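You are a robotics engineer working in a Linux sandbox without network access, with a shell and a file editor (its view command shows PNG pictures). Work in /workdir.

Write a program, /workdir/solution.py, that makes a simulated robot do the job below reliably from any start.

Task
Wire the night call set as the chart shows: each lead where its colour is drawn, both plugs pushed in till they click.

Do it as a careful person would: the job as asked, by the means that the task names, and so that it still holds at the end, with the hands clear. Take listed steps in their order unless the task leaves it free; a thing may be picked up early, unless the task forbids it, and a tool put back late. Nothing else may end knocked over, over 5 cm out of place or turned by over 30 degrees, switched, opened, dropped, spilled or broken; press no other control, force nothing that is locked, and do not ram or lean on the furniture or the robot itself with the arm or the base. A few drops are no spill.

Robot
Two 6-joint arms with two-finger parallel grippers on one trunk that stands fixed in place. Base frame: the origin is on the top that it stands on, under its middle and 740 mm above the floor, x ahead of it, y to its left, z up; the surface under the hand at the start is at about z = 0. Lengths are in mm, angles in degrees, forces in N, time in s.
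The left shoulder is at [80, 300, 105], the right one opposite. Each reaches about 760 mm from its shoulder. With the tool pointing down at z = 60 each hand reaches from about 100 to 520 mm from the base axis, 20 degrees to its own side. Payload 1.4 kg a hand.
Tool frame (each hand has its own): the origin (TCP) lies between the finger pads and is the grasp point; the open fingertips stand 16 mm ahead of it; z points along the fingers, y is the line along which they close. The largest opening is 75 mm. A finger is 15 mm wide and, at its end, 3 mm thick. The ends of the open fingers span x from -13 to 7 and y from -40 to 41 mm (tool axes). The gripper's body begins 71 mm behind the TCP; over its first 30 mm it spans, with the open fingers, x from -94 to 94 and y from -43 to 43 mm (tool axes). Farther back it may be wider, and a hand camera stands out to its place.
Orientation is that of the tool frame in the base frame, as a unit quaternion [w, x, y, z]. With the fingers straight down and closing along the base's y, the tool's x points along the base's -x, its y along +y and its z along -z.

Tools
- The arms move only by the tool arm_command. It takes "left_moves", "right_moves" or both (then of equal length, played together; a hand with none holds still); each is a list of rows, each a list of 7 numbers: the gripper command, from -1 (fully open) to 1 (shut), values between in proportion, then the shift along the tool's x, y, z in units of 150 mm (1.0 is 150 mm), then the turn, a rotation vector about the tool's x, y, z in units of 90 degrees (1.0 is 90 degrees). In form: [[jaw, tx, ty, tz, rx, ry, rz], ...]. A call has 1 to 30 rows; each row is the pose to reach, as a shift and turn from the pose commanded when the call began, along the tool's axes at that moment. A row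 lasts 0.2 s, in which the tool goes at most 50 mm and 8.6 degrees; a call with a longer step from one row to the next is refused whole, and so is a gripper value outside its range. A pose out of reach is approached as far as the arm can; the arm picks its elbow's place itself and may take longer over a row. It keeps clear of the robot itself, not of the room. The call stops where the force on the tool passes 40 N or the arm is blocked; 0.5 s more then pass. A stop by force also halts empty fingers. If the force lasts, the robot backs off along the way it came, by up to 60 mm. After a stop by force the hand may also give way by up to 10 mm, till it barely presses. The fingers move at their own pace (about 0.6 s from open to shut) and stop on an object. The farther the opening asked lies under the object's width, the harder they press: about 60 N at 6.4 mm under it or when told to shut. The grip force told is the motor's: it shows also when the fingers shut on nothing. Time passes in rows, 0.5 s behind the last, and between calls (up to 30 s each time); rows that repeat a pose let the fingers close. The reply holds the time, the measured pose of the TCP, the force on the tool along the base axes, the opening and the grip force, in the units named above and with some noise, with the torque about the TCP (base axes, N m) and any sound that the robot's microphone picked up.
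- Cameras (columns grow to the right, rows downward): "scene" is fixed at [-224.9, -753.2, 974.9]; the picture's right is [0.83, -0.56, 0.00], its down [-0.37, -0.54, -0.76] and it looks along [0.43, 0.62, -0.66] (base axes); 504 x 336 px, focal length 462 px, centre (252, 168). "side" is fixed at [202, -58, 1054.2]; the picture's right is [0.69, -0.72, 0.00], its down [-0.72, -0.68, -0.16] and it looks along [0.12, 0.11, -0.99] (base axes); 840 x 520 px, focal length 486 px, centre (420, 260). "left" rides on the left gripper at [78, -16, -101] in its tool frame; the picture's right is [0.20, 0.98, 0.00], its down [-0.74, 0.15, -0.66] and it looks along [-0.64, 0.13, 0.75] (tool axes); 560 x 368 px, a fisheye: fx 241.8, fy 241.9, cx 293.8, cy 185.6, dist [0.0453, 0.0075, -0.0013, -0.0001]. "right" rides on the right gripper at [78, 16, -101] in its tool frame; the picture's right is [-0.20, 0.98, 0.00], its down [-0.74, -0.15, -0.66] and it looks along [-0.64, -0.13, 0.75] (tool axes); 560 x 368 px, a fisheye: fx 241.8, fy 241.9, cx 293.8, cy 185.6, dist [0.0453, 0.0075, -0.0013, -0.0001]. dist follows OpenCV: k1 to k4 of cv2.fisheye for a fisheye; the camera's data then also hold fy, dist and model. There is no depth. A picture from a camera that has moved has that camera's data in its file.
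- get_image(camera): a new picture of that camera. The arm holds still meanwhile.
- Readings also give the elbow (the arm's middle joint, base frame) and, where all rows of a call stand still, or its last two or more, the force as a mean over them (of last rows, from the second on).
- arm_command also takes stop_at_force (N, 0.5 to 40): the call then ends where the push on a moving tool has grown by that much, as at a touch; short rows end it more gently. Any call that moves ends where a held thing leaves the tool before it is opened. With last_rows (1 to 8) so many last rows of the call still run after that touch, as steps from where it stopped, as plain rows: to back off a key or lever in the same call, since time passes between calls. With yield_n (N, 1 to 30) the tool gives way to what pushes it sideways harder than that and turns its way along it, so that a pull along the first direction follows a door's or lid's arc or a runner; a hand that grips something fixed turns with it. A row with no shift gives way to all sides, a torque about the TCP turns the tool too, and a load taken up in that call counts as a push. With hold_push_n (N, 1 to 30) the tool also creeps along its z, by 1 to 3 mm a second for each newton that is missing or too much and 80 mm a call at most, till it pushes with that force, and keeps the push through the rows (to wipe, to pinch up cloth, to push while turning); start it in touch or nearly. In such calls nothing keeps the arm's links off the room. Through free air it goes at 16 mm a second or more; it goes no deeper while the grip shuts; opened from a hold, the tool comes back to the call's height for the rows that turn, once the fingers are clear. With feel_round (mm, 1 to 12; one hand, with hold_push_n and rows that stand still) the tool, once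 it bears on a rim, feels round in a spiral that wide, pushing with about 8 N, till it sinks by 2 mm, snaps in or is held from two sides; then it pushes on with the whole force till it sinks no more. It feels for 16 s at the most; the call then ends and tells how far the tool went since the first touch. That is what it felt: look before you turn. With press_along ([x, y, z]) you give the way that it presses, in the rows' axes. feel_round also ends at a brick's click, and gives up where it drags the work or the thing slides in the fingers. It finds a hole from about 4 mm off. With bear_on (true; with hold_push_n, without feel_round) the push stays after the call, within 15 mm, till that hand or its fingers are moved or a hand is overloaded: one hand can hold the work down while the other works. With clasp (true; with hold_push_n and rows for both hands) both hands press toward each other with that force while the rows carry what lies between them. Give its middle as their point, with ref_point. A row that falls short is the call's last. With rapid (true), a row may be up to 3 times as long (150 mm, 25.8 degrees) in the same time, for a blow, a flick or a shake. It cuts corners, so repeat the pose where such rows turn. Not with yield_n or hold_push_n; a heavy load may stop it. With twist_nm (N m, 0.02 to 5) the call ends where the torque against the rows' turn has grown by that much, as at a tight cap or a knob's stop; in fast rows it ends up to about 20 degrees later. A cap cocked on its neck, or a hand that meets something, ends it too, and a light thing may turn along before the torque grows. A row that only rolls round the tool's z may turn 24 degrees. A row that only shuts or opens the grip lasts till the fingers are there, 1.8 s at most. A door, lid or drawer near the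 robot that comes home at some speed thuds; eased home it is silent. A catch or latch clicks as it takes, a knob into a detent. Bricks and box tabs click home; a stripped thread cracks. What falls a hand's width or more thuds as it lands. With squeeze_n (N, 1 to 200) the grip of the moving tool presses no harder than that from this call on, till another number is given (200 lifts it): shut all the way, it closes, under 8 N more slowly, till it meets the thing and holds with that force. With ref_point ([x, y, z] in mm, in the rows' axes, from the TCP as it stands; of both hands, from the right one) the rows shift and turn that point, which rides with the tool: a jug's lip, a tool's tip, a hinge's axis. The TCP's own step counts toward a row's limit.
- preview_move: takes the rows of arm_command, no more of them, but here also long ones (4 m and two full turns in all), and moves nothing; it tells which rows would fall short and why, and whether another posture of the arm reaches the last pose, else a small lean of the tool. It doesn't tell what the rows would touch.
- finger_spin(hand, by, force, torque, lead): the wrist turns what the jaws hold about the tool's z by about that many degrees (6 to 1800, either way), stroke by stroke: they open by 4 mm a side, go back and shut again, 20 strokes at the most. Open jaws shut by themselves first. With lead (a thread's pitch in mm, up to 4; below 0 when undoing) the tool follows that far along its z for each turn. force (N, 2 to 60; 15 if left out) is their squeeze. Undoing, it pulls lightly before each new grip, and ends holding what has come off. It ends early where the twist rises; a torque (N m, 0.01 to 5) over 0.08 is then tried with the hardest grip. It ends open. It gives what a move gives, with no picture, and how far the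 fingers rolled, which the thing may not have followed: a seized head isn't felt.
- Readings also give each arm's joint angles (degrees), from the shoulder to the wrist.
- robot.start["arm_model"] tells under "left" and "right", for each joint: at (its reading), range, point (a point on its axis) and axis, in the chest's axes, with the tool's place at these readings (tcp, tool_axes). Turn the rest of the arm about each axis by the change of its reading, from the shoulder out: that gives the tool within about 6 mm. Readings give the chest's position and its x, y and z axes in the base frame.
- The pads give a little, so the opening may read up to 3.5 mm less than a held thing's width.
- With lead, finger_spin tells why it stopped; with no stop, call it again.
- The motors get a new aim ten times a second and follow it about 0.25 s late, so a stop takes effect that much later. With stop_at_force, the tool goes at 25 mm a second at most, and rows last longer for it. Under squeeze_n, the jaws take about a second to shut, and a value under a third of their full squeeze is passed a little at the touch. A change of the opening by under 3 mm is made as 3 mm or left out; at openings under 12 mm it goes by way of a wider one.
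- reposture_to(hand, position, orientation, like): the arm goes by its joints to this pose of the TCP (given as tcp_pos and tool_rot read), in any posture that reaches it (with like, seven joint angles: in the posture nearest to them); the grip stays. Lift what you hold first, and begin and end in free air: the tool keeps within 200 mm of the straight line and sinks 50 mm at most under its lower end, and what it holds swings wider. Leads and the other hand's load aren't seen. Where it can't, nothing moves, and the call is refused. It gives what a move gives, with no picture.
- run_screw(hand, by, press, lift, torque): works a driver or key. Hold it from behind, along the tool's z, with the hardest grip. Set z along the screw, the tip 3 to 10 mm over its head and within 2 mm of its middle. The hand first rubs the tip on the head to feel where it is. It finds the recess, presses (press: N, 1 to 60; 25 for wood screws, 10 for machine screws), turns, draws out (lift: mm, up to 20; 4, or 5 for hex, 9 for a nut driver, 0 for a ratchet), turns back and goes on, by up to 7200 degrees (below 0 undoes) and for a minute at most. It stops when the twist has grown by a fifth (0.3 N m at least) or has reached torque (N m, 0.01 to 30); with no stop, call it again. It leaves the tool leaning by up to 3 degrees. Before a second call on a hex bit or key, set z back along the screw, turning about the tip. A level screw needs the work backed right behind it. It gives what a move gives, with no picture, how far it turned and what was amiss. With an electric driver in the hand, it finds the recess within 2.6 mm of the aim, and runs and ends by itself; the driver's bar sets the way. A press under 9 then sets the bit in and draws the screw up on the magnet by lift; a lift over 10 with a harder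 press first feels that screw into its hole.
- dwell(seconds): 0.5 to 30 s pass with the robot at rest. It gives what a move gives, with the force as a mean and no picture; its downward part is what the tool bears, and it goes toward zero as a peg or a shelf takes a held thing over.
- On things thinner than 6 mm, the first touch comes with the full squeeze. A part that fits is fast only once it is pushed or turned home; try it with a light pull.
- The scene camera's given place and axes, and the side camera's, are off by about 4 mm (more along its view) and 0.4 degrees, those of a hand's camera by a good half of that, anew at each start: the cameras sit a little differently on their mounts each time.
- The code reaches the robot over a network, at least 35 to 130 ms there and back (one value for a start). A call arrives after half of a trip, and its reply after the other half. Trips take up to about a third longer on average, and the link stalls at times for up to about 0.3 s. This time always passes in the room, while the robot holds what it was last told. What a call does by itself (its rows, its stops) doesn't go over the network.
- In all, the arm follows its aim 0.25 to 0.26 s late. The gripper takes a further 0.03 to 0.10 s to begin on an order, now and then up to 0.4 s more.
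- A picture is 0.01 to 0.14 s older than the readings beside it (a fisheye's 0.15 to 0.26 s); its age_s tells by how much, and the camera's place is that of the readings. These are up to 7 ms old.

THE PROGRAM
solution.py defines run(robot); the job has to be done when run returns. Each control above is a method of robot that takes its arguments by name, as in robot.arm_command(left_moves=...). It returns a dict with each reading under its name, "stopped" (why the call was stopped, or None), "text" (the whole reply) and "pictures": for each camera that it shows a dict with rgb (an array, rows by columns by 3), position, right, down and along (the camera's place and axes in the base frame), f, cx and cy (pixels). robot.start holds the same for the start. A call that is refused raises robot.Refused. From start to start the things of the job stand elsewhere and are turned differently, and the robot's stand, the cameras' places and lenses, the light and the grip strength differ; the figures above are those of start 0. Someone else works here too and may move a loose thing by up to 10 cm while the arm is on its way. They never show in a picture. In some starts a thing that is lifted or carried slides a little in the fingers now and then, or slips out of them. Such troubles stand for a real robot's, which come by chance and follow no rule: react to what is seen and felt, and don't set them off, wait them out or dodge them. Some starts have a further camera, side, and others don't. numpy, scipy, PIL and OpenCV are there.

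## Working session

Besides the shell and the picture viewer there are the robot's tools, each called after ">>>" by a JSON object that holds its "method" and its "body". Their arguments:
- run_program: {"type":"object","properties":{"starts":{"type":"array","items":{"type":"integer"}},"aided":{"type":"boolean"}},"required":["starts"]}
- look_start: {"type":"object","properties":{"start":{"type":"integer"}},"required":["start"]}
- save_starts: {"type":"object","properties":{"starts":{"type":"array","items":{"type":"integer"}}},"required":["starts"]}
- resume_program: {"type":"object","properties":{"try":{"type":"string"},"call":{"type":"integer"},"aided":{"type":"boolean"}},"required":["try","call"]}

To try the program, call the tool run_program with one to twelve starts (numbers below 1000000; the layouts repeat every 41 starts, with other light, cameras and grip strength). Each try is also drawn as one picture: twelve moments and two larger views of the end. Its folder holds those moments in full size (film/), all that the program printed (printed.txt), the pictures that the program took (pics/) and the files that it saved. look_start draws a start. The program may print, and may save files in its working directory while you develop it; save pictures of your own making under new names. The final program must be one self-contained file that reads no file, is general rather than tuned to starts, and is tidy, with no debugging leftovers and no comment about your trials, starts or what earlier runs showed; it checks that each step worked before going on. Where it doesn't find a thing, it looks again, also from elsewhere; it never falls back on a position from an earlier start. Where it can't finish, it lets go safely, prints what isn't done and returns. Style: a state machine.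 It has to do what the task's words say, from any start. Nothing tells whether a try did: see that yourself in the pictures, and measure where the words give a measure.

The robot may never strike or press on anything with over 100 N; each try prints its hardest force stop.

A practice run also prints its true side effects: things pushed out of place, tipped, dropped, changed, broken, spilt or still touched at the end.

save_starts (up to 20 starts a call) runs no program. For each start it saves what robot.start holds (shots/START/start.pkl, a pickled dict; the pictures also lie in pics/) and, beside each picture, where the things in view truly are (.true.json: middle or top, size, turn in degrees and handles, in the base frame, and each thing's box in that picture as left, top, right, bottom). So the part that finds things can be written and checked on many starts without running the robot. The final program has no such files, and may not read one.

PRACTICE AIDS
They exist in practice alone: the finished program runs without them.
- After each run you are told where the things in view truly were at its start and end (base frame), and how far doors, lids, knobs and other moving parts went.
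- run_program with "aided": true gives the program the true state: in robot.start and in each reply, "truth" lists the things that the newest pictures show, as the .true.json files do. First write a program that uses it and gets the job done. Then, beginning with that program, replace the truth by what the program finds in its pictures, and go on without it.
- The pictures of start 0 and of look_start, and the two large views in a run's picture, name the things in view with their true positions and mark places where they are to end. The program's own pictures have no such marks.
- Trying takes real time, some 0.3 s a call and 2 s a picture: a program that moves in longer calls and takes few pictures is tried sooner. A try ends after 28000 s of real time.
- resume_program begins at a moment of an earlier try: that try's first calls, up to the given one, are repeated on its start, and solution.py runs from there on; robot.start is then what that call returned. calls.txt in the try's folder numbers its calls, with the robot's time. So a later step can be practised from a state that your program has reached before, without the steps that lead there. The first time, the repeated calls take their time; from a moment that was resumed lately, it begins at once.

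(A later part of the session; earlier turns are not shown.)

```bash
cd /workdir; sed -n 520,1000p solution.py
```

```text
def yaw_of(frame):
    return np.degrees(np.arctan2(frame[1, 0], frame[0, 0]))


def wood_colour(view):
    """The table's colour in this picture."""
    pixels = np.stack(np.indices(view.gray.shape)[::-1], axis=-1)[::4, ::4]
    spots = view.on_level(pixels, 0)
    near = np.linalg.norm(spots - view.camera[:3, 3], axis=-1) < 420
    table = near & (spots[..., 0] < -15) & (spots[..., 0] > -420) & (view.free[::4, ::4] > 0)
    return np.median(view.rgb[::4, ::4][table], axis=0)


def hue_shares(relative):
    """For each colour but black, how much of it is mixed with the wood's in each pixel."""
    shares, misfits = {}, {}
    for colour in others("black"):
        basis = np.stack([KINDS[colour].tint, np.ones(3)]).astype(np.float32)
        amounts = relative @ np.linalg.pinv(basis)
        total = np.maximum(amounts.sum(axis=2), 0.3)
        shares[colour] = np.clip(amounts[..., 0] / total, 0, 1)
        misfits[colour] = np.linalg.norm(relative - np.maximum(amounts, [0, -1]) @ basis, axis=2) / total
    least = np.min(list(misfits.values()), axis=0)
    return {colour: shares[colour] * ((misfit <= least) & (misfit < 0.25)) for colour, misfit in misfits.items()}


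def colour_shares(view, wood):
    """For each colour, how much of each pixel it covers, from 0 (bare wood) to 1.

    The shadow beside a plug is dark and takes on the plug's tint; it counts neither as black nor as yellow.
    """
    relative = cv2.GaussianBlur(view.rgb, (0, 0), 0.6) / wood.astype(np.float32)
    shares = hue_shares(relative)
    lit_yellow = cv2.dilate(relative[..., 0] * (shares["yellow"] > 0.5), np.ones((15, 15)))
    shares["yellow"] *= np.clip((relative[..., 0] / np.maximum(lit_yellow, 0.1) - 0.5) / 0.2, 0, 1)
    brightest = (relative * np.float32([1, 0.9, 0.65])).max(axis=2)
    around = cv2.blur(cv2.morphologyEx(relative[..., 0], cv2.MORPH_CLOSE, np.ones((31, 31), np.uint8)), (15, 15))
    around = np.clip(around, 0.6, 1.3)
    black = np.clip((0.75 * around - brightest) / (0.75 * around - 0.27), 0, 1)
    for colour in ("blue", "green", "red"):
        shares[colour] *= np.clip((brightest - 0.22) / 0.15, 0, 1)
        black *= np.clip(2 - 3 * shares[colour], 0, 1)
    plugs = cv2.erode((np.max(list(shares.values()), axis=0) > 0.7).astype(np.uint8), np.ones((5, 5)))
    shaded = cv2.dilate(plugs, cv2.getStructuringElement(cv2.MORPH_ELLIPSE, (23, 23))) > 0
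    return {**shares, "black": np.where(shaded, np.clip((black - 0.65) / 0.3, 0, 1), black)}


def outside(view, frame, pixels, *parts):
    """How far the pixels lie outside the outline of some convex parts of a plug."""
    outlines = [(view.pixels(apply(frame, part)) @ DIRECTIONS).max(axis=0) for part in parts]
    return np.min([(pixels @ DIRECTIONS - outline).max(axis=1) for outline in outlines], axis=0)


def coverage(view, kind, frame, pixels, softness):
    """How much of each pixel a plug covers."""
    return 1 / (1 + np.exp(np.clip(outside(view, frame, pixels, kind.grip, kind.boot) / softness, -30, 30)))


def pixels_around(view, kind, frame, usable, margin):
    """The usable pixels on and near a plug's outline, but for those where its cord leaves."""
    outline = view.pixels(apply(frame, np.r_[kind.grip, kind.boot]))
    low = np.maximum(outline.min(axis=0) - margin, 0).astype(int)
    high = np.maximum(outline.max(axis=0) + margin + 1, 0).astype(int)
    pixels = np.argwhere(usable[low[1]:high[1], low[0]:high[0]] > 0)[:, ::-1] + low
    cord = kind.rings((-kind.half - 11, 5), (-kind.half - 25, 9))
    near = outside(view, frame, pixels, kind.grip, kind.boot) < margin
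    return pixels[near & (outside(view, frame, pixels, cord) > 0)]


class Sighting:
    """A plug that lies on the table, as one picture shows it."""

    def __init__(self, colour, frame, fit=1.0, merit=1.0):
        self.colour, self.frame, self.fit, self.merit = colour, frame, fit, merit
        self.kind, self.position, self.yaw = KINDS[colour], frame[:3, 3], yaw_of(frame)
        self.course = None


def distinct(sightings):
    """The best sighting of each plug, the best of all first."""
    kept = []
    for sighting in sorted(sightings, key=lambda sighting: -sighting.merit):
        offsets = [apply(inverse(other.frame), sighting.position) for other in kept if other.colour == sighting.colour]
        if all(np.hypot(ahead / 30, beside / 11) > 1 for ahead, beside, _ in offsets):
            kept.append(sighting)
    return kept


def cores(thickness, spots, least=0.62):
    """The spots of each patch that is about as thick as a plug.  A patch too large for one plug is split as well."""
    count, labels = cv2.connectedComponents((thickness > least).astype(np.uint8))
    for patch in (labels == label for label in range(1, count)):
        if patch.sum() >= 4 and thickness[patch].max() < 2.3:
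            yield spots[patch]
            if np.linalg.norm(np.ptp(spots[patch], axis=0)) > 38 and least < 1:
                yield from cores(thickness * patch, spots, least + 0.15)


class Tabletop:
    """What one picture shows of the table."""

    def __init__(self, view):
        self.view, self.wood = view, wood_colour(view)
        self.levels = {colour: cv2.convertScaleAbs(share, alpha=255)
                       for colour, share in colour_shares(view, self.wood).items()}

    def share(self, *colours):
        """How much of each pixel a lead of these colours covers."""
        return np.max([self.levels[colour] for colour in colours], axis=0) / np.float32(255)

    def see(self, points, slack=0):
        """How far off each point is seen (infinitely if hidden), and how much of each colour shows within slack."""
        view, shape = self.view, points.shape[:-1]
        pixels = view.pixels(points.reshape(-1, shape[-1], 3))
        distances = np.linalg.norm(points - view.camera[:3, 3], axis=-1)
        visible = view.sample(view.free, pixels).reshape(shape) > 0.9
        window = np.ones((2 * round(slack * view.focal[0] / np.median(distances)) + 1,) * 2)
        amounts = {colour: view.sample(cv2.dilate(self.share(colour) * view.free, window), pixels).reshape(shape)
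                   for colour in KINDS}
        return np.where(visible, distances, np.inf).astype(np.float32), amounts

    def at(self, points, colours):
        """How much of a lead of these colours shows at each point."""
        return self.view.sample(self.share(*colours) * self.view.free, self.view.pixels(points))

    def cord_behind(self, colour, frame):
        """How plainly a cord leaves a plug's rear end, from 0 to 1."""
        turns, lengths = np.radians(np.arange(-40, 41, 4))[:, None], np.arange(3, 19, 2.0)
        points = np.broadcast_arrays(-KINDS[colour].half - 8 - lengths * np.cos(turns), lengths * np.sin(turns), -1.0)
        return min(1.0, 1.5 * self.at(apply(frame, np.stack(points, axis=-1)), [colour]).mean(axis=1).max())

    def fit_plug(self, colour, position, yaw):
        """Fit a plug that lies on the table to the pixels of its colour.  Other leads may lie across it."""
        view, kind, own = self.view, KINDS[colour], self.share(colour)
        foreign = self.share(*others(colour)) * (own < 0.5)
        usable = view.free * (cv2.dilate(foreign, np.ones((3, 3))) < 0.6)
        distance = np.linalg.norm(position - view.camera[:3, 3])
        place = np.r_[position[:2], yaw]

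        def frame_after(step):
            x, y, turn = place + step
            return plug_pose([x, y, kind.radius], turn)

        for margin, softness in ((5, 1.0), (2.5, 0.5)):
            pixels = pixels_around(view, kind, frame_after(0), usable, max(3, margin * view.focal[0] / distance))
            if len(pixels) < 40:
                return None
            pixels = pixels[::1 + len(pixels) // 900]
            seen = own[pixels[:, 1], pixels[:, 0]]
            place += least_squares(lambda step: coverage(view, kind, frame_after(step), pixels, softness) - seen,
                                   [0, 0, 0], loss="soft_l1", f_scale=0.4, x_scale=[1, 1, 4], xtol=0.01, max_nfev=10).x
        frame = frame_after(0)
        drawn = coverage(view, kind, frame, pixels, 0.5)
        fit = 1 - ((drawn - seen) ** 2).sum() / max((drawn ** 2).sum(), 1)
        outline = view.pixels(apply(frame, np.r_[kind.grip, kind.boot]))[None]
        hidden = view.sample(view.free, outline).mean() < 0.93 or view.sample(usable, outline).mean() < 0.35
        inside_rail = apply(frame, kind.grip)[:, 0].max() > -8
        if fit < 0.65 or hidden or inside_rail:
            return None
        return Sighting(colour, frame, fit, fit + 0.2 * self.cord_behind(colour, frame) - distance / 2000)

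    def plugs(self, colours, near=None, within=None):
        """The plugs of these colours that lie on the table, or on it within some distance of a point."""
        view, found = self.view, []
        spots = view.on_level(np.stack(np.indices(view.gray.shape)[::-1], axis=-1), 6.5)
        distances = np.linalg.norm(spots - view.camera[:3, 3], axis=-1)
        table = (view.free > 0) & (spots[..., 0] < -8) & (np.abs(spots[..., 1]) < 690) & (distances < 420)
        if near is not None:
            table &= np.linalg.norm(spots - near, axis=-1) < within
        for colour in colours:
            covered = ((self.share(colour) > 0.5) & table).astype(np.uint8)
            thickness = (cv2.distanceTransform(covered, cv2.DIST_L2, 5) - 0.3) * distances / view.focal[0]
            for core in cores(thickness / KINDS[colour].radius, spots):
                middle = core.mean(axis=0)
                axis = np.linalg.svd((core - middle)[:, :2], full_matrices=False)[2][0]
                yaw = np.degrees(np.arctan2(axis[1], axis[0]))
                found += [self.fit_plug(colour, middle + 1.5 * heading(turn), turn) for turn in (yaw, yaw + 180)]
        return distinct([sighting for sighting in found if sighting])

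    def covers(self, plug):
        """Whether leads fill the place of a plug here, as they do if it still lies there, half hidden."""
        return self.at(apply(plug.frame, grid(np.arange(-12, 13, 3), [-3, 0, 3], [2]))[None], KINDS).mean() > 0.4


class Scene:
    """What several pictures show of the table, with a plan of its leads (1 mm a cell) from the nearest ones."""
    GROUND = grid(np.arange(-420, 0), np.arange(-690, 690), [2.5]).reshape(420, 1380, 3).astype(np.float32)

    def __init__(self):
        self.tabletops = []
        self.nearest = np.full(self.GROUND.shape[:2], np.inf, np.float32)
        self.plan = {colour: np.full(self.nearest.shape, 0.1, np.float32) for colour in KINDS}

    def add(self, tabletop):
        self.tabletops.append(tabletop)
        for strip in (slice(row, row + 60) for row in range(0, len(self.GROUND), 60)):
            distances, amounts = tabletop.see(self.GROUND[strip])
            nearer = distances < self.nearest[strip]
            np.copyto(self.nearest[strip], distances, where=nearer)
            for colour, amount in amounts.items():
                np.copyto(self.plan[colour][strip], np.clip(2.5 * amount - 0.75, 0, 1), where=nearer)

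    def wood(self, hand):
        return np.median([tabletop.wood for tabletop in self.tabletops if tabletop.view.hand == hand], axis=0)

    def read(self, plan, points):
        cells = (points - self.GROUND[0, 0])[..., 1::-1]
        return View.sample(plan, cells.reshape(len(points), -1, 2)).reshape(points.shape[:-1])

    def cords(self, points, colours):
        """Whether a lead of these colours shows uppermost at each point of the table (0 to 1)."""
        return np.max([self.read(self.plan[colour], points) for colour in colours], axis=0)

    def occupied(self, points):
        """For each colour, whether its lead is at each point in space (0 to 1): all near pictures have to agree."""
        distances, amounts = zip(*(tabletop.see(points, slack=1.5) for tabletop in self.tabletops))
        near = np.array(distances) <= np.clip(np.sort(distances, axis=0)[:2][-1], 400, 520)
        least = {colour: np.where(near, [seen[colour] for seen in amounts], 1).min(axis=0) for colour in KINDS}
        return {colour: np.clip(3 * least[colour] - 1, 0, 1) * near.any(axis=0) for colour in KINDS}

    def trace(self, plug, places):
        """Points at even places along a plug and its cord: the smoothest way on its colour or under other leads."""
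        foreign = np.max([self.plan[colour] for colour in others(plug.colour)], axis=0)
        likely = cv2.GaussianBlur(np.maximum(self.plan[plug.colour], 0.4 * foreign), (0, 0), 1.0)
        paths = apply(plug.frame, grid(-places[places <= 24], [0], [0]))[None]
        yaws, scores, stride = np.array([plug.yaw]), np.zeros(1), (places[1] - places[0]) * np.arange(1, 5)[:, None] / 4
        while paths.shape[1] < len(places):
            parents, turns, _ = grid(np.arange(len(yaws)), np.arange(-32, 33, 4), [0]).astype(int).T
            yaws = yaws[parents] + turns
            steps = paths[parents, -1:] - heading(yaws)[:, None] * stride
            scores = scores[parents] + self.read(likely, steps).mean(axis=1) - (turns / 50) ** 2
            order = np.argsort(-scores)
            _, first = np.unique(np.c_[steps[order, -1] // 1.5, yaws[order] // 8], axis=0, return_index=True)
            kept = order[np.sort(first)[:200]]
            paths = np.concatenate([paths[parents], steps[:, -1:]], axis=1)
            paths, yaws, scores = paths[kept], yaws[kept], scores[kept]
        return paths[0]

    def in_socket(self, socket, colour):
        """Whether a plug of this colour sticks in a socket; None if no picture shows the place."""
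        points, misses = grid(np.arange(-29, -18), [SOCKET_Y[socket]], [SOCKET_Z + 2])[None], []
        for tabletop in self.tabletops:
            if tabletop.see(points)[0].max() < 480:
                seen = np.median(View.sample(tabletop.view.rgb, tabletop.view.pixels(points))[0], axis=0)
                miss = np.log((seen + 1) / tabletop.wood / KINDS[colour].tint)
                misses.append(np.linalg.norm(miss - 0.5 * miss.mean()))
        return bool(np.median(misses) < 0.55) if misses else None


class Course:
    """How a plug's cord runs, and maps of what lies around it: of other leads, low and high, and of its own.

    A place is given by how far it lies behind the plug's middle, along the cord, and how far beside that.  Also kept
    are the places where the cord is shown, where it is lying on the table, and where it runs under each other lead.
    """
    KNOTS, BEHIND, BESIDE = np.arange(-56, 217, 8), np.arange(-46, 207, 2), np.arange(-26, 27)
    HEIGHTS = [2, 6, 10, 14, 19, 25, 31, 37, 43, 49, 55, 62]

    def __init__(self, scene, plug):
        self.points = scene.trace(plug, self.KNOTS)
        section = grid([0], self.BESIDE, self.HEIGHTS).reshape(len(self.BESIDE), -1, 3)
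        points = np.array([apply(self.frame(behind, 0), section) for behind in self.BEHIND])
        occupied, line = scene.occupied(points), points[:, np.abs(self.BESIDE) < 2, 0]
        foreign = np.max([occupied[colour] for colour in others(plug.colour)], axis=0)
        self.low, self.high = foreign[..., :4].max(axis=2), foreign[..., 4:].max(axis=2)
        self.own = occupied[plug.colour][..., :2].max(axis=2)
        uppermost = {colour: scene.cords(line, [colour]).mean(axis=1) for colour in KINDS}
        self.shown = self.BEHIND[uppermost[plug.colour] > 0.5]
        self.lying = np.intersect1d(self.shown, self.BEHIND[self.own[:, np.abs(self.BESIDE) < 3].max(axis=1) > 0.5])
        self.line = line[(self.BEHIND > -plug.kind.tip) & (self.BEHIND < self.shown.max(initial=24)), 1]
        self.under = {}
        for colour in others(plug.colour):
            hidden = (uppermost[colour] > np.maximum(uppermost[plug.colour], 0.3)) & (self.BEHIND > -plug.kind.half + 2)
            crossed = occupied[colour][:, np.abs(self.BESIDE) < 3].max(axis=(1, 2)) > 0.5
            crossed &= np.convolve(hidden, np.ones(31), "same") > 0
            self.under[colour] = self.BEHIND[(hidden | crossed) & (self.BEHIND < self.shown.max(initial=24))]

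    def frame(self, behind, height=2.0):
        """The pose at a place of the cord, with x toward the plug."""
        places = np.add(behind, [-8, 0, 8])
        ahead, here, back = np.transpose([np.interp(places, self.KNOTS, part) for part in self.points.T[:2]])
        return plug_pose([*here, height], np.degrees(np.arctan2(*(ahead - back)[::-1])))


def rim_scores(view, held, radius, angles, colour, offsets):
    """How plainly a held grip's rim shows (at these angles from its top), with its middle at each of the offsets."""
    outward = np.c_[0 * angles, np.sin(np.radians(angles)), np.cos(np.radians(angles))]
    unlike = cv2.GaussianBlur(np.linalg.norm(view.rgb - colour, axis=2).astype(np.float32), (0, 0), 0.5)
    rims = [apply(held, offsets[:, None] + (radius + side) * outward) for side in (-0.55, 0.55)]
    inner, outer = (view.sample(unlike, view.pixels(rim, view.mount)) for rim in rims)
    edge = (outer - inner) / (0.35 * inner + 25)
    return (edge / (1 + np.abs(edge) / 2)).mean(axis=1)


def fit_held(view, colour, held, wood):
    """A held plug's pose from the two rims of its grip, given how far forward its tip is; None if they aren't seen."""
    kind = KINDS[colour]
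    rear_end = apply(held, grid([-kind.half], np.arange(-5, 5.1, 0.5), np.arange(-9, 9.1, 0.5)))
    seen = view.sample(view.rgb, view.pixels(rear_end[None], view.mount))[0]
    likeness = -seen.sum(axis=1) if colour == "black" else seen / wood @ (kind.tint - kind.tint.mean())
    lit = np.median(seen[likeness >= np.percentile(likeness, 70)], axis=0)
    ys, zs = np.zeros(1) if colour == "black" else np.arange(-1, 1.1, 0.25), np.arange(-12, 12.1, 0.25)
    offsets, shape = grid([0], ys, zs), (len(ys), len(zs))
    rear = rim_scores(view, held, kind.radius - 0.1, np.arange(0, 360, 10), lit, offsets - [kind.half, 0, 0])
    front = rim_scores(view, held, kind.radius - 0.7, np.arange(-40, 41, 8), lit if colour == "black" else lit / 2,
                       offsets + [kind.half, 0, 0])
    rear, front = np.broadcast_arrays(rear.reshape(shape)[:, :, None], front.reshape(shape)[:, None, :])
    y, z_rear, z_front = np.meshgrid(ys, zs, zs, indexing="ij")
    z, pitch = (z_rear + z_front) / 2, np.degrees(np.arctan((z_front - z_rear) / (2 * kind.half)))
    scores = rear + 0.5 * front - 0.02 * (y ** 2 + (z / 4) ** 2 + (pitch / 9) ** 2)
    best = np.unravel_index(scores.argmax(), scores.shape)
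    return held @ plug_pose([0, y[best], z[best]], 0, pitch[best]) if rear[best] > 0.15 and front[best] > 0.3 else None


# ---------------------------------------------------------------------------------------------------- the chart

INKS = {"black": (0.2, 0.2, 0.2), "blue": (0.25, 0.45, 0.85), "green": (0.25, 0.65, 0.35), "red": (0.9, 0.27, 0.25),
        "yellow": (0.97, 0.8, 0.2)}


def wiring_on_chart(view):
    """The colour for each socket, from left to right, or None.

    The leads are drawn hanging from the row of sockets, so a level line just under that row crosses ten strokes.
    """
    plane = np.stack(np.broadcast_arrays(200.0, np.arange(420, -420, -1.0), np.arange(420, 80, -1.0)[:, None]), axis=-1)
    pixels = view.pixels(plane)
    picture = cv2.blur(view.sample(view.rgb * view.free[..., None], pixels), (1, 7))
    paper = cv2.blur(cv2.morphologyEx(picture, cv2.MORPH_CLOSE, np.ones((1, 17))), (5, 5))
    white = paper.min(axis=2) > 0.7 * np.percentile(paper.min(axis=2), 95)
    ink = (1 - picture / np.maximum(paper, 1)) * cv2.erode(white.astype(np.uint8), np.ones((3, 15)))[..., None]
    darkening = unit(1 - np.array(list(INKS.values())))
    readings = []
    for row in ink:
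        inked = np.flatnonzero(row.max(axis=1) > 0.35)
        strokes = [run for run in np.split(inked, np.flatnonzero(np.diff(inked) > 1) + 1) if len(run) > 1]
        colours = tuple(list(INKS)[(darkening @ row[stroke].sum(axis=0)).argmax()] for stroke in strokes)
        if sorted(colours) == sorted(2 * list(INKS)):
            readings.append(colours)
    best = max(readings, key=readings.count, default=None)
    return best if readings.count(best) >= max(10, 0.8 * len(readings)) else None


# ---------------------------------------------------------------------------------------------------- moving

CAMERA_REAR = (96, 0, -101)
TILT = 34


class Rig:
    """Moves the arms in the set's frame and takes their pictures.

    The joints are soft and stick: a joint that turns trails its aim by its friction, around a sag that depends on
    the posture and is learnt from the readings.  A push bends each joint by its torque, and the links by a little
    more that the motors don't read.  All this is added to the aim.
    """
    FRICTION = np.array([0.3, 0.6, 0.75, 0.5, 0.45, 0.35])
    STIFFNESS = np.array([80.0, 80, 80, 10, 10, 10])
    FLEX = np.array([0.0018, 0.0018, 0.0018, 0, 0, 0])
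    ROW_UNITS = np.array([150, 150, 150, 90, 90, 90])
    STRETCHED_ELBOW = 14

    def __init__(self, robot):
        self.robot, self.reading = robot, robot.start
        self.chains = {hand: Chain(robot.start, hand) for hand in HANDS}
        self.calibration = Calibration(robot.start, self.chains)
        self.angles = {hand: self.chains[hand].home.copy() for hand in HANDS}
        self.aim = {hand: self.chains[hand].home.copy() for hand in HANDS}
        self.sag = {hand: np.zeros(6) for hand in HANDS}
        self.jaw = {hand: 75.0 for hand in HANDS}
        self.clicked = False

    def take(self, reading):
        """Keep a reply: the joints' angles, made finer by the tool's pose, and whether a plug was heard to click."""
        self.reading = reading
        heard = " ".join(line for line in reading["text"].splitlines() if line.startswith("heard"))
        self.clicked = (self.clicked or "snap" in heard or "click" in heard) and "pop" not in heard
        for hand, chain in self.chains.items():
            w, x, y, z = reading[hand + "_tool_rot"]
            tool = pose(Rotation.from_quat([x, y, z, w]).as_matrix(), reading[hand + "_tcp_pos"])
            joints = np.array(reading[hand + "_joint angles"])[Chain.JOINTS]
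            solved = chain.solve(tool, joints)
            self.angles[hand] = joints if solved is None else solved

    def tool(self, hand):
        return self.calibration.tool(hand, self.angles[hand])

    def shoulder(self, hand):
        return apply(inverse(self.calibration.set_pose()), self.chains[hand].points[0])

    def on_foot(self, point):
        """Whether a point lies on one of the dark plates that the arms stand on."""
        return any(np.all(np.abs(point - self.shoulder(hand))[:2] < [50, 115]) for hand in HANDS)

    def opening(self, hand):
        return self.reading[hand + "_grip_width"]

    def reach(self, hand, goal, spare=5):
        """The readings at a pose; None if a joint has fewer degrees to spare, or the camera would meet the robot."""
        chain = self.chains[hand]
        in_base = self.calibration.set_pose() @ goal
        rear = apply(in_base, CAMERA_REAR)
        ahead, beside, _ = rear - chain.points[0]
        if rear[2] < 150 and (np.hypot(ahead / 80, beside / 145) < 1 or ahead < -25 or np.hypot(*rear[:2]) < 75):
            return None
        swing = np.degrees(np.arctan2(*(in_base[:2, 3] - chain.points[0, :2])[::-1]))
        roll = np.clip(wrapped(yaw_of(in_base) + 180 - swing), -110, 110)
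        seed = np.array([swing * chain.axes[0, 2], 15, 110, 35, 90, roll * chain.axes[5, 2]])
        angles = self.calibration.angles_for(hand, goal, seed)
        return angles if angles is not None and chain.margin(angles) > spare else None

    def aloft(self, hand, point, yaw):
        """A pose as near a point in the air as the arm gets.  With height it turns from yaw into the arm's line."""
        outward = (point - self.shoulder(hand)) * [1, 1, 0]
        radius = np.linalg.norm(outward)
        line = np.degrees(np.arctan2(outward[1], outward[0]))
        yaw = np.interp(point[2], [60, 240], [np.clip(yaw, line - 95, line + 95), line])
        for distance in np.arange(max(radius, 220), 200, -20):
            for tilt in range(TILT, 110, 4):
                tool = hand_pose(point + outward * (distance / radius - 1), yaw, tilt)
                angles = self.reach(hand, tool, 12)
                if angles is not None and angles[2] > self.STRETCHED_ELBOW + 12:
                    return tool
        raise Trouble("the way is out of reach")

    def through_air(self, hand, points, yaw):
        """Poses along straight lines from the first point through the others."""
        return [self.aloft(hand, point, yaw) for first, last in zip(points, points[1:])
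                for point in np.linspace(first, last, 2 + int(np.linalg.norm(last - first) / 125))[1:]]

    def rest_aims(self):
        """Make each arm's aim the pose that it reads, so that it presses on nothing and its aim is known."""
        for hand in HANDS:
            self.aim[hand] = self.angles[hand]
            with contextlib.suppress(self.robot.Refused):
                self.take(self.robot.reposture_to(hand=hand, position=self.reading[hand + "_tcp_pos"],
                                                  orientation=self.reading[hand + "_tool_rot"],
                                                  like=self.reading[hand + "_joint angles"]))

    def rows(self, hand, aims):
        """Rows through the aims, with more of them where a step would be too long."""
        chain, kept, previous = self.chains[hand], [], self.aim[hand]
        for aim in aims:
            aim = np.clip(aim, chain.limits[:, 0] + 1.5, chain.limits[:, 1] - 1.5)
            step = to_twist(inverse(chain.tool_at(previous)) @ chain.tool_at(aim))
            count = int(max(np.linalg.norm(step[:3]) / 46, np.linalg.norm(step[3:]) / 7.8)) + 1
            kept += list(np.linspace(previous, aim, count + 1)[1:])
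            previous = aim
        return kept

    def send(self, aims, rest=0):
        """Play the joint aims (a list for each hand), with rest rows at the end, as far as they can be reached."""
        aims = {hand: self.rows(hand, path) for hand, path in aims.items()}
        count = max(len(path) for path in aims.values()) + rest
        for first in range(0, count, 30):
            moves, last = {}, {}
            for hand, path in aims.items():
                part = (path + [path[-1]] * count)[first:min(first + 30, count)]
                origin = inverse(self.chains[hand].tool_at(self.aim[hand]))
                steps = [to_twist(origin @ self.chains[hand].tool_at(angles)) / self.ROW_UNITS for angles in part]
                moves[hand + "_moves"] = [[1 - 2 * self.jaw[hand] / 75, *map(float, step)] for step in steps]
                last[hand] = part[-1]
            try:
                self.take(self.robot.arm_command(**moves))
            except self.robot.Refused as refusal:
                raise Trouble(refusal)
            self.aim.update(last)
            stop = self.reading["stopped"]
            if stop or "out of reach" in self.reading["text"]:
                self.rest_aims()
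                if stop:
                    raise Trouble(stop)
                return

    def plan(self, hand, goals, pace):
        """The readings along straight lines through the goals, at about pace mm a row."""
        angles, here, path = self.angles[hand], self.tool(hand), []
        for goal in goals:
            turn = np.linalg.norm(to_twist(inverse(here) @ goal)[3:])
            rows = int(max(distance_of(here, goal) / pace, turn / 6.5)) + 1
```

```bash
cd /workdir; sed -n 1000,1460p solution.py
```

```text
            rows = int(max(distance_of(here, goal) / pace, turn / 6.5)) + 1
            shares = np.arange(1, rows + 1) / rows
            for share in np.r_[shares[:-1], 1 - 0.3 / rows, 1] if goal is goals[-1] else shares:
                angles = self.calibration.angles_for(hand, between(here, goal, share), angles)
                if angles is None or self.chains[hand].margin(angles) < -8:
                    raise Trouble("the way is out of reach")
                path.append(angles)
            here = goal
        return path

    def angles_at(self, hand, goal):
        return self.plan(hand, [goal], 1000)[-1]

    def aims_along(self, hand, path):
        """The aims that make the joints follow a path, and the way that each joint turns last."""
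        way, previous, aims = np.zeros(6), self.angles[hand], []
        lead = np.clip(self.aim[hand] - self.angles[hand] - self.sag[hand], -self.FRICTION, self.FRICTION)
        for angles in path:
            turning = np.abs(angles - previous) > 0.1
            way = np.where(turning, np.sign(angles - previous), way)
            previous = np.where(turning, angles, previous)
            lead = np.where(turning, 0.8 * way * self.FRICTION, lead)
            aims.append(angles + self.sag[hand] + lead)
        return aims, way

    def move(self, goals, pace=45, rest=0, learn=True):
        """Move each hand straight through its goals.  The sag can be learnt only from a hand that touches nothing."""
        plans = {hand: self.aims_along(hand, self.plan(hand, poses, pace)) for hand, poses in goals.items()}
        self.send({hand: aims for hand, (aims, _) in plans.items()}, rest)
        for hand, (_, way) in plans.items():
            self.check_arrival(hand, goals[hand][-1])
            if learn:
                lead = self.aim[hand] - self.angles[hand] - self.sag[hand]
                friction = np.where(way != 0, 0.8 * way * self.FRICTION, np.clip(lead, -self.FRICTION, self.FRICTION))
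                self.sag[hand] = np.clip(self.sag[hand] + 0.5 * np.clip(lead - friction, -0.6, 0.6), -2.5, 2.5)

    def check_arrival(self, hand, goal):
        if distance_of(self.tool(hand), goal) > 25 + goal[2, 3] / 25:
            self.rest_aims()
            raise Trouble("the %s hand is held back" % hand)

    def haul(self, hand, goals, pace=30):
        """Move in short stretches, so that a cord that snags is noticed before it pulls hard."""
        for first, last in zip([self.tool(hand)] + goals, goals):
            for share in np.linspace(0, 1, 1 + int(np.ceil((distance_of(first, last) - 1) / 110)))[1:]:
                self.move({hand: [between(first, last, share)]}, pace, learn=60 < last[2, 3] < 150)

    def glide(self, hand, goals, pace=42):
        """Move so that a hanging lead doesn't swing: each change of speed is spread over a swing's six rows."""
        path = self.plan(hand, goals, pace)
        path = [self.angles[hand]] * 5 + path + path[-1:] * 4
        aims, _ = self.aims_along(hand, [np.mean(path[row:row + 6], axis=0) for row in range(len(path) - 4)])
        self.send({hand: aims})
        self.check_arrival(hand, goals[-1])

    def settle(self, hand, start, goal, trim):
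        """Go from start to the nearby goal so that every joint arrives from one side, which ends repeatably."""
        first, last = (self.angles_at(hand, place) + self.sag[hand] + trim for place in (start, goal))
        way = np.where(last - first < -0.15, -1, 1)
        lead = way * self.FRICTION
        self.send({hand: [first - lead, first - lead - 0.5 * way, first, first + lead]
                   + [first + (last - first) * share + lead for share in (0.4, 0.7, 0.9, 1)]})

    def torques(self, hand, angles, point, force):
        """The joints' torques while a point of the tool pushes along x."""
        levers = np.degrees(self.chains[hand].jacobian(angles + self.calibration.error(hand), point)[:3]) / 1000
        return levers.T @ self.calibration.set_pose()[:3, 0] * force

    def pushing(self, hand, goal, point, force):
        """The aim that keeps the tool at goal while a point of it pushes along x."""
        angles = self.angles_at(hand, goal)
        bend = self.torques(hand, angles, point, force) * (1 / self.STIFFNESS + self.FLEX)
        return angles + self.sag[hand] + np.degrees(bend)

    def ramp(self, hand, aim, rows, rest=0):
        """Change the aim evenly over some rows."""
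        self.send({hand: np.linspace(self.aim[hand], aim, rows + 1)[1:]}, rest)

    def strongest(self, hand, point):
        """The push along x, by a point of the tool, at which a joint gives way nearly as far as the arm allows."""
        return 24 / np.abs(np.degrees(self.torques(hand, self.angles[hand], point, 1) / self.STIFFNESS)).max()

    def bent_tool(self, hand, point, force):
        """Where the tool is while a point of it pushes along x."""
        angles = self.angles[hand]
        return self.calibration.tool(hand, angles - np.degrees(self.torques(hand, angles, point, force) * self.FLEX))

    def set_jaw(self, hand, opening):
        """Open or shut the fingers.  A stop halts them, so they are then told once more."""
        self.jaw[hand] = opening
        try:
            self.send({hand: [self.aim[hand]]}, rest=1)
        except Trouble:
            self.send({hand: [self.aim[hand]]}, rest=1)

    def look(self, hand, search=False, learn=True):
        """A picture with its pose.  Without learn it leaves the calibration alone, as for an arm bent by a push."""
        picture = self.robot.get_image(camera=hand)["pictures"][hand]
        tool = camera_pose(picture) @ inverse(self.calibration.nominal[hand])
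        angles = self.chains[hand].solve(tool, self.angles[hand])
        view = View(picture, hand, self.angles[hand] if angles is None else angles, self.opening(hand))
        (self.calibration if learn else copy.deepcopy(self.calibration)).locate(view, search)
        return view


# ---------------------------------------------------------------------------------------------------- planning

CARRY_HEIGHT = 130
# How high the fingers are when a lead that hangs from them touches the table, and when it is carried over the others.
HANGING_HEIGHT, FLIGHT_HEIGHT = 440, 515
# How far apart the two legs of a lead's bend lie when nothing pulls at it.
LEGS_APART = 68
# The fingers' lowest corner and the corners of the camera's case (tool axes).
CORNER = np.array([6.0, 0, 16])
CAMERA_CASE = grid((62, 96), (-34, 0, 34), (-118, -84))
# Sections of a finger (tool axes): z, the x of its front and back edges, and its thickness.
FINGER_SECTIONS = np.array([[16, -6, 6, 3], [-10, -25, 7, 8], [-35, -43, 7, 24], [-52, -65, 7, 25], [-62, -94, 7, 25]])


def grip_of(frame, height=0.0, turned=False):
    """The hand's pose for gripping a plug or cord on the table from behind or, turned, from its front."""
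    tool = hand_pose([*apply(frame, [6 if turned else -6, 0, 0])[:2], height], yaw_of(frame) + 180 * turned, TILT)
    return shifted(tool, -tool[:3, :3] @ CORNER)


def usual_hold(kind):
    """A plug's pose in the hand that has gripped it as planned."""
    plug = plug_pose([0, 0, kind.radius], 0)
    return inverse(grip_of(plug)) @ plug


def plug_facing(socket, kind, roll, offset, turn=(0, 0, 0)):
    """The pose of a plug, rolled about its pin, with its tip at an offset from a socket's mouth, turned about that."""
    mouth = from_twist([0, SOCKET_Y[socket], SOCKET_Z, *turn]) @ from_twist([0, 0, 0, roll, 0, 0])
    return mouth @ plug_pose(np.add([-kind.tip, 0, 0], offset), 0)


def raised(tool, height):
    return shifted(tool, [0, 0, max(0, height - tool[2, 3])])


def lifted_off(tool):
    """The pose in which the open fingers have left what they gripped."""
    return tool @ pose(np.eye(3), [-13, 0, -34])


def bearing(tool):
    """The yaw along which a hand's camera looks."""
    return np.degrees(np.arctan2(-tool[0, 1], tool[1, 1]))


def above(frame, height, ahead=0, beside=0):
    """A point at some height over the table, ahead of and beside something that lies there."""
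    return np.r_[apply(frame, [ahead, beside, 0])[:2], height]


def hand_fits(tool, opening, filled):
    """Whether the hand can come down to this pose past the units and the plugs in the filled sockets."""
    sections = np.linspace(FINGER_SECTIONS[:-1], FINGER_SECTIONS[1:], 5).reshape(-1, 4)
    finger = np.concatenate([grid(np.linspace(front, back, 4), [opening / 2, opening / 2 + thickness], [z])
                             for z, front, back, thickness in sections])
    x, y, z = apply(tool, np.r_[finger, finger * [1, -1, 1], BODY, CAMERA_CASE]).T
    top = np.select([x > 14, x > -1.5, x > -14], [100, 86, 17], -10) * (np.abs(y) < 375)
    for socket in filled:
        top = np.maximum(top, np.select([x > -33, x > -50], [52, 45]) * (np.abs(y - SOCKET_Y[socket]) < 10))
    return not np.any((top > 0) & (z < top))


def count_near(marks, places, within):
    """How many of the marks lie near each of the places."""
    return sum(np.linalg.norm((places - mark)[..., :2], axis=-1) < within for mark in marks)


def cheapest(costs, choices, further_cost):
    """The least cost and its choice.  The further cost is slow to tell, so it is asked only of those that can win."""
    least, best = np.inf, None
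    for index in np.argsort(costs):
        if costs[index] >= least:
            break
        cost = costs[index] + further_cost(choices[index])
        if cost < least:
            least, best = cost, choices[index]
    return least, best


def remembered(method):
    """Has a method keep its answer to each question in its object's answers."""
    @functools.wraps(method)
    def answer(self, question):
        if (method, question) not in self.answers:
            self.answers[method, question] = method(self, question)
        return self.answers[method, question]
    return answer


class Errand:
    """One plug's way.

    A hand grips the plug, or its cord some length behind it, and takes it to a socket or lays it down on a spot.
    If the lead's other end is free, the whole lead is lifted off the table, and that end is set down first.
    The hand comes from behind or, turned, from the front.  If it comes askew, the fingers turn the plug as they shut.
    """

    def __init__(self, plug, hand, behind=0, turned=False, skew=0):
        self.plug, self.kind, self.colour, self.hand = plug, plug.kind, plug.colour, hand
        self.behind, self.turned, self.skew = behind, turned, skew
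        self.radius = 2.0 if behind else plug.kind.radius
        self.opening = 2 * self.radius + (16 if behind else 12) + 0.35 * abs(skew)
        self.socket = self.roll = self.spot = self.other_spot = self.origin = None
        self.setbacks, self.inspected = 0, False

    def frame(self, back=0):
        """The pose of the part to grip, or of the cord some length back from it."""
        return self.plug.course.frame(self.behind + back) if self.behind + back else self.plug.frame

    def tool(self, height):
        return grip_of(self.frame() @ plug_pose([0, 0, 0], self.skew), height, self.turned)

    def laying(self, spot, height):
        """The hand's pose that has the plug on a spot."""
        return grip_of(spot @ plug_pose([-self.behind, 0, 0], 0), height, self.turned)

    def under_fingers(self, points):
        """Whether the fingers land on or catch each point (0 to 1), given from the part to grip."""
        ahead, beside, _ = np.moveaxis(apply(plug_pose([0, 0, 0], 180 * self.turned - self.skew), points), -1, 0)
        return (np.abs(ahead + 3) <= 10) * np.interp(np.abs(beside) - self.opening / 2, [1, 5], [1, 0])

    def in_the_way(self):
        """How many square mm of cord show where the fingers come."""
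        course = self.plug.course
        fingers = self.under_fingers(grid(self.behind - Course.BEHIND, Course.BESIDE, [0])).reshape(course.low.shape)
        stray = course.own * (np.abs(Course.BESIDE) > np.where(Course.BEHIND[:, None] < 20, self.kind.radius + 5, 8))
        return 2 * float((fingers * (np.maximum(course.low, 0.3 * course.high) + 0.5 * stray)).sum())


class Planner:
    """Chooses what to do next with the plugs that lie on the table.

    The leads are wired one at a time from left to right, an inner one before the one around it.  Leads that lie on the
    next one, or where it is to hang, are laid aside first, so that none gets caught in another.  The places where a
    grip has failed or a plug was laid before are shunned.
    """
    AROUND = grid(np.arange(-200, 61, 3), np.arange(-60, 61, 3), [0])
    NEED_OF_ROOM = np.maximum(np.exp(-(AROUND ** 2).sum(axis=1) / 35 ** 2),
                              0.1 * (AROUND[:, 0] < 0) * (np.abs(AROUND[:, 1]) < 30))

    def __init__(self, job):
        self.rig, self.scene, self.plugs = job.rig, job.scene, job.plugs
        self.wiring, self.filled, self.failed, self.laid = job.wiring, job.filled, job.failed, job.laid
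        self.order = sorted(KINDS, key=lambda colour: self.sockets(colour)[-1])
        self.answers = {}

    # ------------------------------------------------------------ the leads

    def sockets(self, colour):
        return [socket for socket, wanted in enumerate(self.wiring) if wanted == colour]

    def empty_socket(self, colour):
        return min(set(self.sockets(colour)) - self.filled)

    def free(self, colour):
        """Whether neither end of a lead is plugged in."""
        return self.filled.isdisjoint(self.sockets(colour))

    def plugs_of(self, *colours):
        return [plug for plug in self.plugs if plug.colour in colours]

    def mate(self, plug):
        """The lead's other plug, or the plug itself if no other is seen."""
        return next((other for other in self.plugs_of(plug.colour) if other is not plug), plug)

    def side(self, plug):
        """1 for the plug on the left leg of its lead's bend, -1 for the one on the right."""
        beyond = self.mate(plug).course.frame(110 if self.mate(plug) is not plug else 200)
        return 1 if (inverse(plug.course.frame(110)) @ beyond)[1, 3] < 0 else -1

    def hidden_by(self, colour, other):
        """At how many places one lead is hidden where another's cord runs."""
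        cord = [point for plug in self.plugs_of(other) for point in plug.course.points[Course.KNOTS >= -24]]
        return sum(count_near(cord, plug.course.frame(behind)[:3, 3], 10) > 0
                   for plug in self.plugs_of(colour) for behind in plug.course.under[other])

    def lying_on(self, colour):
        """The free leads that lie on this one."""
        return {other for other in filter(self.free, others(colour))
                if self.hidden_by(colour, other) > self.hidden_by(other, colour)}

    def intrusion(self, colour, points):
        """How far a row of points reaches into the room that a lead needs before its sockets."""
        ys = SOCKET_Y[self.sockets(colour)]
        return np.minimum(points[..., 0] + 235, np.ptp(ys) / 2 + 30 - np.abs(points[..., 1] - ys.mean())).max(axis=-1)

    # ------------------------------------------------------------ what the hands can do

    def can_grip(self, hand, tool, spare=8):
        in_reach = all(self.rig.reach(hand, raised(tool, z), spare) is not None for z in (0, 95))
        return in_reach and hand_fits(tool, 28, self.filled)

    def can_surely_grip(self, hand, spot):
        """Whether a hand can grip a plug that has been put on a spot and has come to lie a little off it."""
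        return all(self.can_grip(hand, grip_of(spot @ plug_pose([-30, 0, 0], turn))) for turn in (-20, 20))

    def can_lay(self, errand, spot):
        return self.can_grip(errand.hand, errand.laying(spot, 0))

    def hover(self, hand, spot, turned=False):
        """The place over which a hand holds a hanging lead, so that the lower plug comes to lie on a spot."""
        return shifted(spot, (-50 if turned else 35) * unit((spot[:3, 3] - self.rig.shoulder(hand)) * [1, 1, 0]))

    def can_set_down(self, hand, spot):
        return np.linalg.norm((above(self.hover(hand, spot), 0, 25) - self.rig.shoulder(hand))[:2]) < 625

    def across(self, hand, socket):
        """How far a hand has to reach to its side for a socket."""
        return abs(SOCKET_Y[socket] - self.rig.shoulder(hand)[1])

    def roll_at(self, hand, socket, held=None):
        """How the hand is rolled at a socket, or None if it can't serve it.

        Leaning toward its own side, a hand reaches farther across and shares the push among its wrist's joints.
        """
        kind = KINDS[self.wiring[socket]]
        held, spare = (usual_hold(kind), 26) if held is None else (held, 18)
        for roll in np.array([38, 30, 20, 10]) * (-1 if hand == "left" else 1):
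            home = plug_facing(socket, kind, roll, [kind.pin, 0, 0]) @ inverse(held)
            if (hand_fits(home, 2 * kind.radius + 12, self.filled) and self.rig.reach(hand, home, spare) is not None
                    and self.rig.reach(hand, raised(home, CARRY_HEIGHT), 12) is not None):
                return roll
        return None

    @remembered
    def takers(self, socket):
        """The hands that can serve a socket, each with its roll.  At its far end a hand sees too little of the row."""
        far_end = {"left": len(SOCKET_Y) - 1, "right": 0}
        rolls = {hand: self.roll_at(hand, socket) for hand in HANDS if socket != far_end[hand]}
        return {hand: roll for hand, roll in rolls.items() if roll}

    def grip_cost(self, errand):
        """What speaks against a grip: cords by the fingers or over the lead, failures near it, and an awkward hold."""
        frame, failed, under = errand.frame(), self.failed[errand.colour], errand.plug.course.under
        caught = sum(errand.under_fingers(apply(inverse(frame), plug.course.line)).sum()
                     for plug in self.plugs_of(*others(errand.colour)))
        threaded = any(np.any(under[other] > errand.behind) for other in under if not self.free(other))
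        strained = not self.can_grip(errand.hand, errand.tool(0), 22)
        return (max(errand.in_the_way(), 6 * caught)
                + 12 * count_near(failed, frame[:3, 3], 12) + 8 * count_near(failed, frame[:3, 3], 40)
                + 3 * strained + 15 * threaded
                + 8 * bool(errand.behind) + errand.behind / 12 + 25 * errand.turned + abs(errand.skew) / 4)

    # ------------------------------------------------------------ where to put things

    def clutter(self, colour, spots):
        """What speaks against putting a plug of this colour on each of the spots."""
        cords = self.scene.cords(np.array([apply(spot, self.AROUND) for spot in spots]), others(colour))
        return cords @ self.NEED_OF_ROOM + 6 * count_near(self.laid[colour], np.array(spots)[:, :3, 3], 45)

    def spot_before(self, socket, possible, yaws=(0,), behind=0):
        """The cost and pose of the best spot from which to take a plug to a socket when its other end is in.

        A hand that holds the cord some length behind the plug has that much less of it to get there.
        """
        y, colour = SOCKET_Y[socket], self.wiring[socket]
        other_y = SOCKET_Y[self.sockets(colour)].sum() - y
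        places = grid([-85, -110, -145, -185, -225], y + np.arange(-240, 241, 15), [0])
        far = np.linalg.norm(places - [-110, y, 0], axis=1) / 20
        taut = np.interp(np.linalg.norm(places - [-50, other_y, 0], axis=1) + behind, [280, 330, 350], [0, 33, 300])
        crossed = np.interp((places[:, 1] - other_y) * np.sign(y - other_y), [0, 80], [30, 0])
        costs = self.clutter(colour, [plug_pose(place, 0) for place in places]) + far + taut + crossed

        def further_cost(spot):
            if not possible(spot):
                return np.inf
            return 25 * (not any(self.can_surely_grip(hand, spot) for hand in self.takers(socket)))

        return cheapest([cost + abs(yaw) / 8 for cost in costs for yaw in yaws],
                        [plug_pose(place, yaw) for place in places for yaw in yaws], further_cost)

    @remembered
    def first_plugs(self, colour):
        """For each hand and side of a free lead to begin with: the cost, the socket and the spot for the other end."""
        found = {}
        for side, (socket, other) in zip((1, -1), itertools.permutations(self.sockets(colour))):
            for hand in self.takers(socket):
                cost, spot = self.spot_before(other, functools.partial(self.can_set_down, hand))
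                if spot is not None and abs(spot[1, 3] - SOCKET_Y[other]) < 130:
                    found[hand, side] = cost, socket, spot
        return found

    def lay_aside(self, errand):
        """Give an errand the best lane for its whole lead: clear of the others and of the room that they need first."""
        colour, side = errand.colour, self.side(errand.plug)
        lanes = [plug_pose(place, np.interp(place[1], [-590, -350, 350, 590], [-25, 0, 0, 25]))
                 for place in grid([-90, -120], np.arange(-585, 586, 15), [0])]
        ends = [{end: lane @ plug_pose([0, end * LEGS_APART / 2, 0], 0) for end in (1, -1)} for lane in lanes]
        area = grid(np.arange(-200, 41, 4), np.linspace(-0.5, 0.5, 18) * LEGS_APART, [0])
        areas = np.array([apply(lane, area) for lane in lanes])
        costs = sum(self.clutter(colour, [spots[end] for spots in ends]) for end in (1, -1)) / 2
        costs += np.array([abs(lane[1, 3] - SOCKET_Y[self.sockets(colour)].mean()) / 100 for lane in lanes])
        for earlier in self.order[:self.order.index(colour)]:
            costs += np.interp(self.intrusion(earlier, areas), [-50, 0, 60], [0, 25, 50])
            costs += 40 * ((self.scene.cords(areas, [earlier]) > 0.5).sum(axis=1) > 10) * self.free(earlier)

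        def held_spot(spots):
            return spots[side] @ plug_pose([-110, 90 * side, 0], 110 * side) if errand.turned else spots[side]

        def further_cost(spots):
            if not (self.can_set_down(errand.hand, spots[-side]) and self.can_lay(errand, held_spot(spots))):
                return np.inf
            return 25 * (not any(self.can_surely_grip(hand, spots[end]) for hand, end in self.first_plugs(colour)))

        cost, best = cheapest(costs, ends, further_cost)
        if best:
            errand.spot, errand.other_spot = held_spot(best), best[-side]
        return cost

    def lay_handy(self, errand, socket):
        """Give an errand the best spot from which its plug can be taken to a socket."""
        yaws = np.sign(errand.plug.yaw) * np.array([0, 35, 60, 80]) if errand.turned else [0]
        cost, errand.spot = self.spot_before(socket, functools.partial(self.can_lay, errand), yaws, errand.behind)
        return cost

    # ------------------------------------------------------------ the choice

    def grips(self, plug):
        """The ways to take hold of a plug or its cord."""
        places = [0, *np.intersect1d(plug.course.lying, np.arange(34, 150, 8))]
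        errands = [Errand(plug, hand, behind, turned)
                   for hand, turned, behind in itertools.product(HANDS, (False, True), places)]
        errands += [Errand(plug, hand, skew=skew) for hand in HANDS for skew in (-36, -18, 18, 36)]
        return [errand for errand in errands if self.can_grip(errand.hand, errand.tool(0))]

    def complete(self, way):
        """Give an errand its socket or its spot, and tell what that costs."""
        errand, wire = way
        colour, hand = errand.colour, errand.hand
        if not wire:
            return self.lay_aside(errand) if self.free(colour) else self.lay_handy(errand, self.empty_socket(colour))
        if self.free(colour):
            beginning = self.first_plugs(colour).get((hand, self.side(errand.plug)))
            cost, errand.socket, errand.other_spot = beginning or (np.inf, None, None)
        else:
            cost, errand.socket = 0, self.empty_socket(colour)
        if errand.socket is None or hand not in self.takers(errand.socket):
            return np.inf
        errand.roll = self.takers(errand.socket)[hand]
        return cost + self.across(hand, errand.socket) / 200

    def hindrances(self, target):
        """The leads to lay aside before this one is wired, and what it costs to leave them where they are."""
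        intrusions = [(self.intrusion(target, plug.course.points[Course.KNOTS >= -32]), plug.colour)
                      for plug in self.plugs_of(*filter(self.free, others(target))) if self.free(target)]
        to_clear = {colour for depth, colour in intrusions if depth > 10}
        for _ in KINDS:
            to_clear = to_clear.union(*map(self.lying_on, to_clear or {target}))
        return to_clear, np.interp(max(intrusions, default=[0])[0], [5, 15, 60], [0, 35, 80])

    def choose(self):
        """The best errand, or None.  A lead with one end in is finished first."""
        if not self.plugs:
            return None
        target = min(filter(self.plugs_of, self.order), key=self.free)
```

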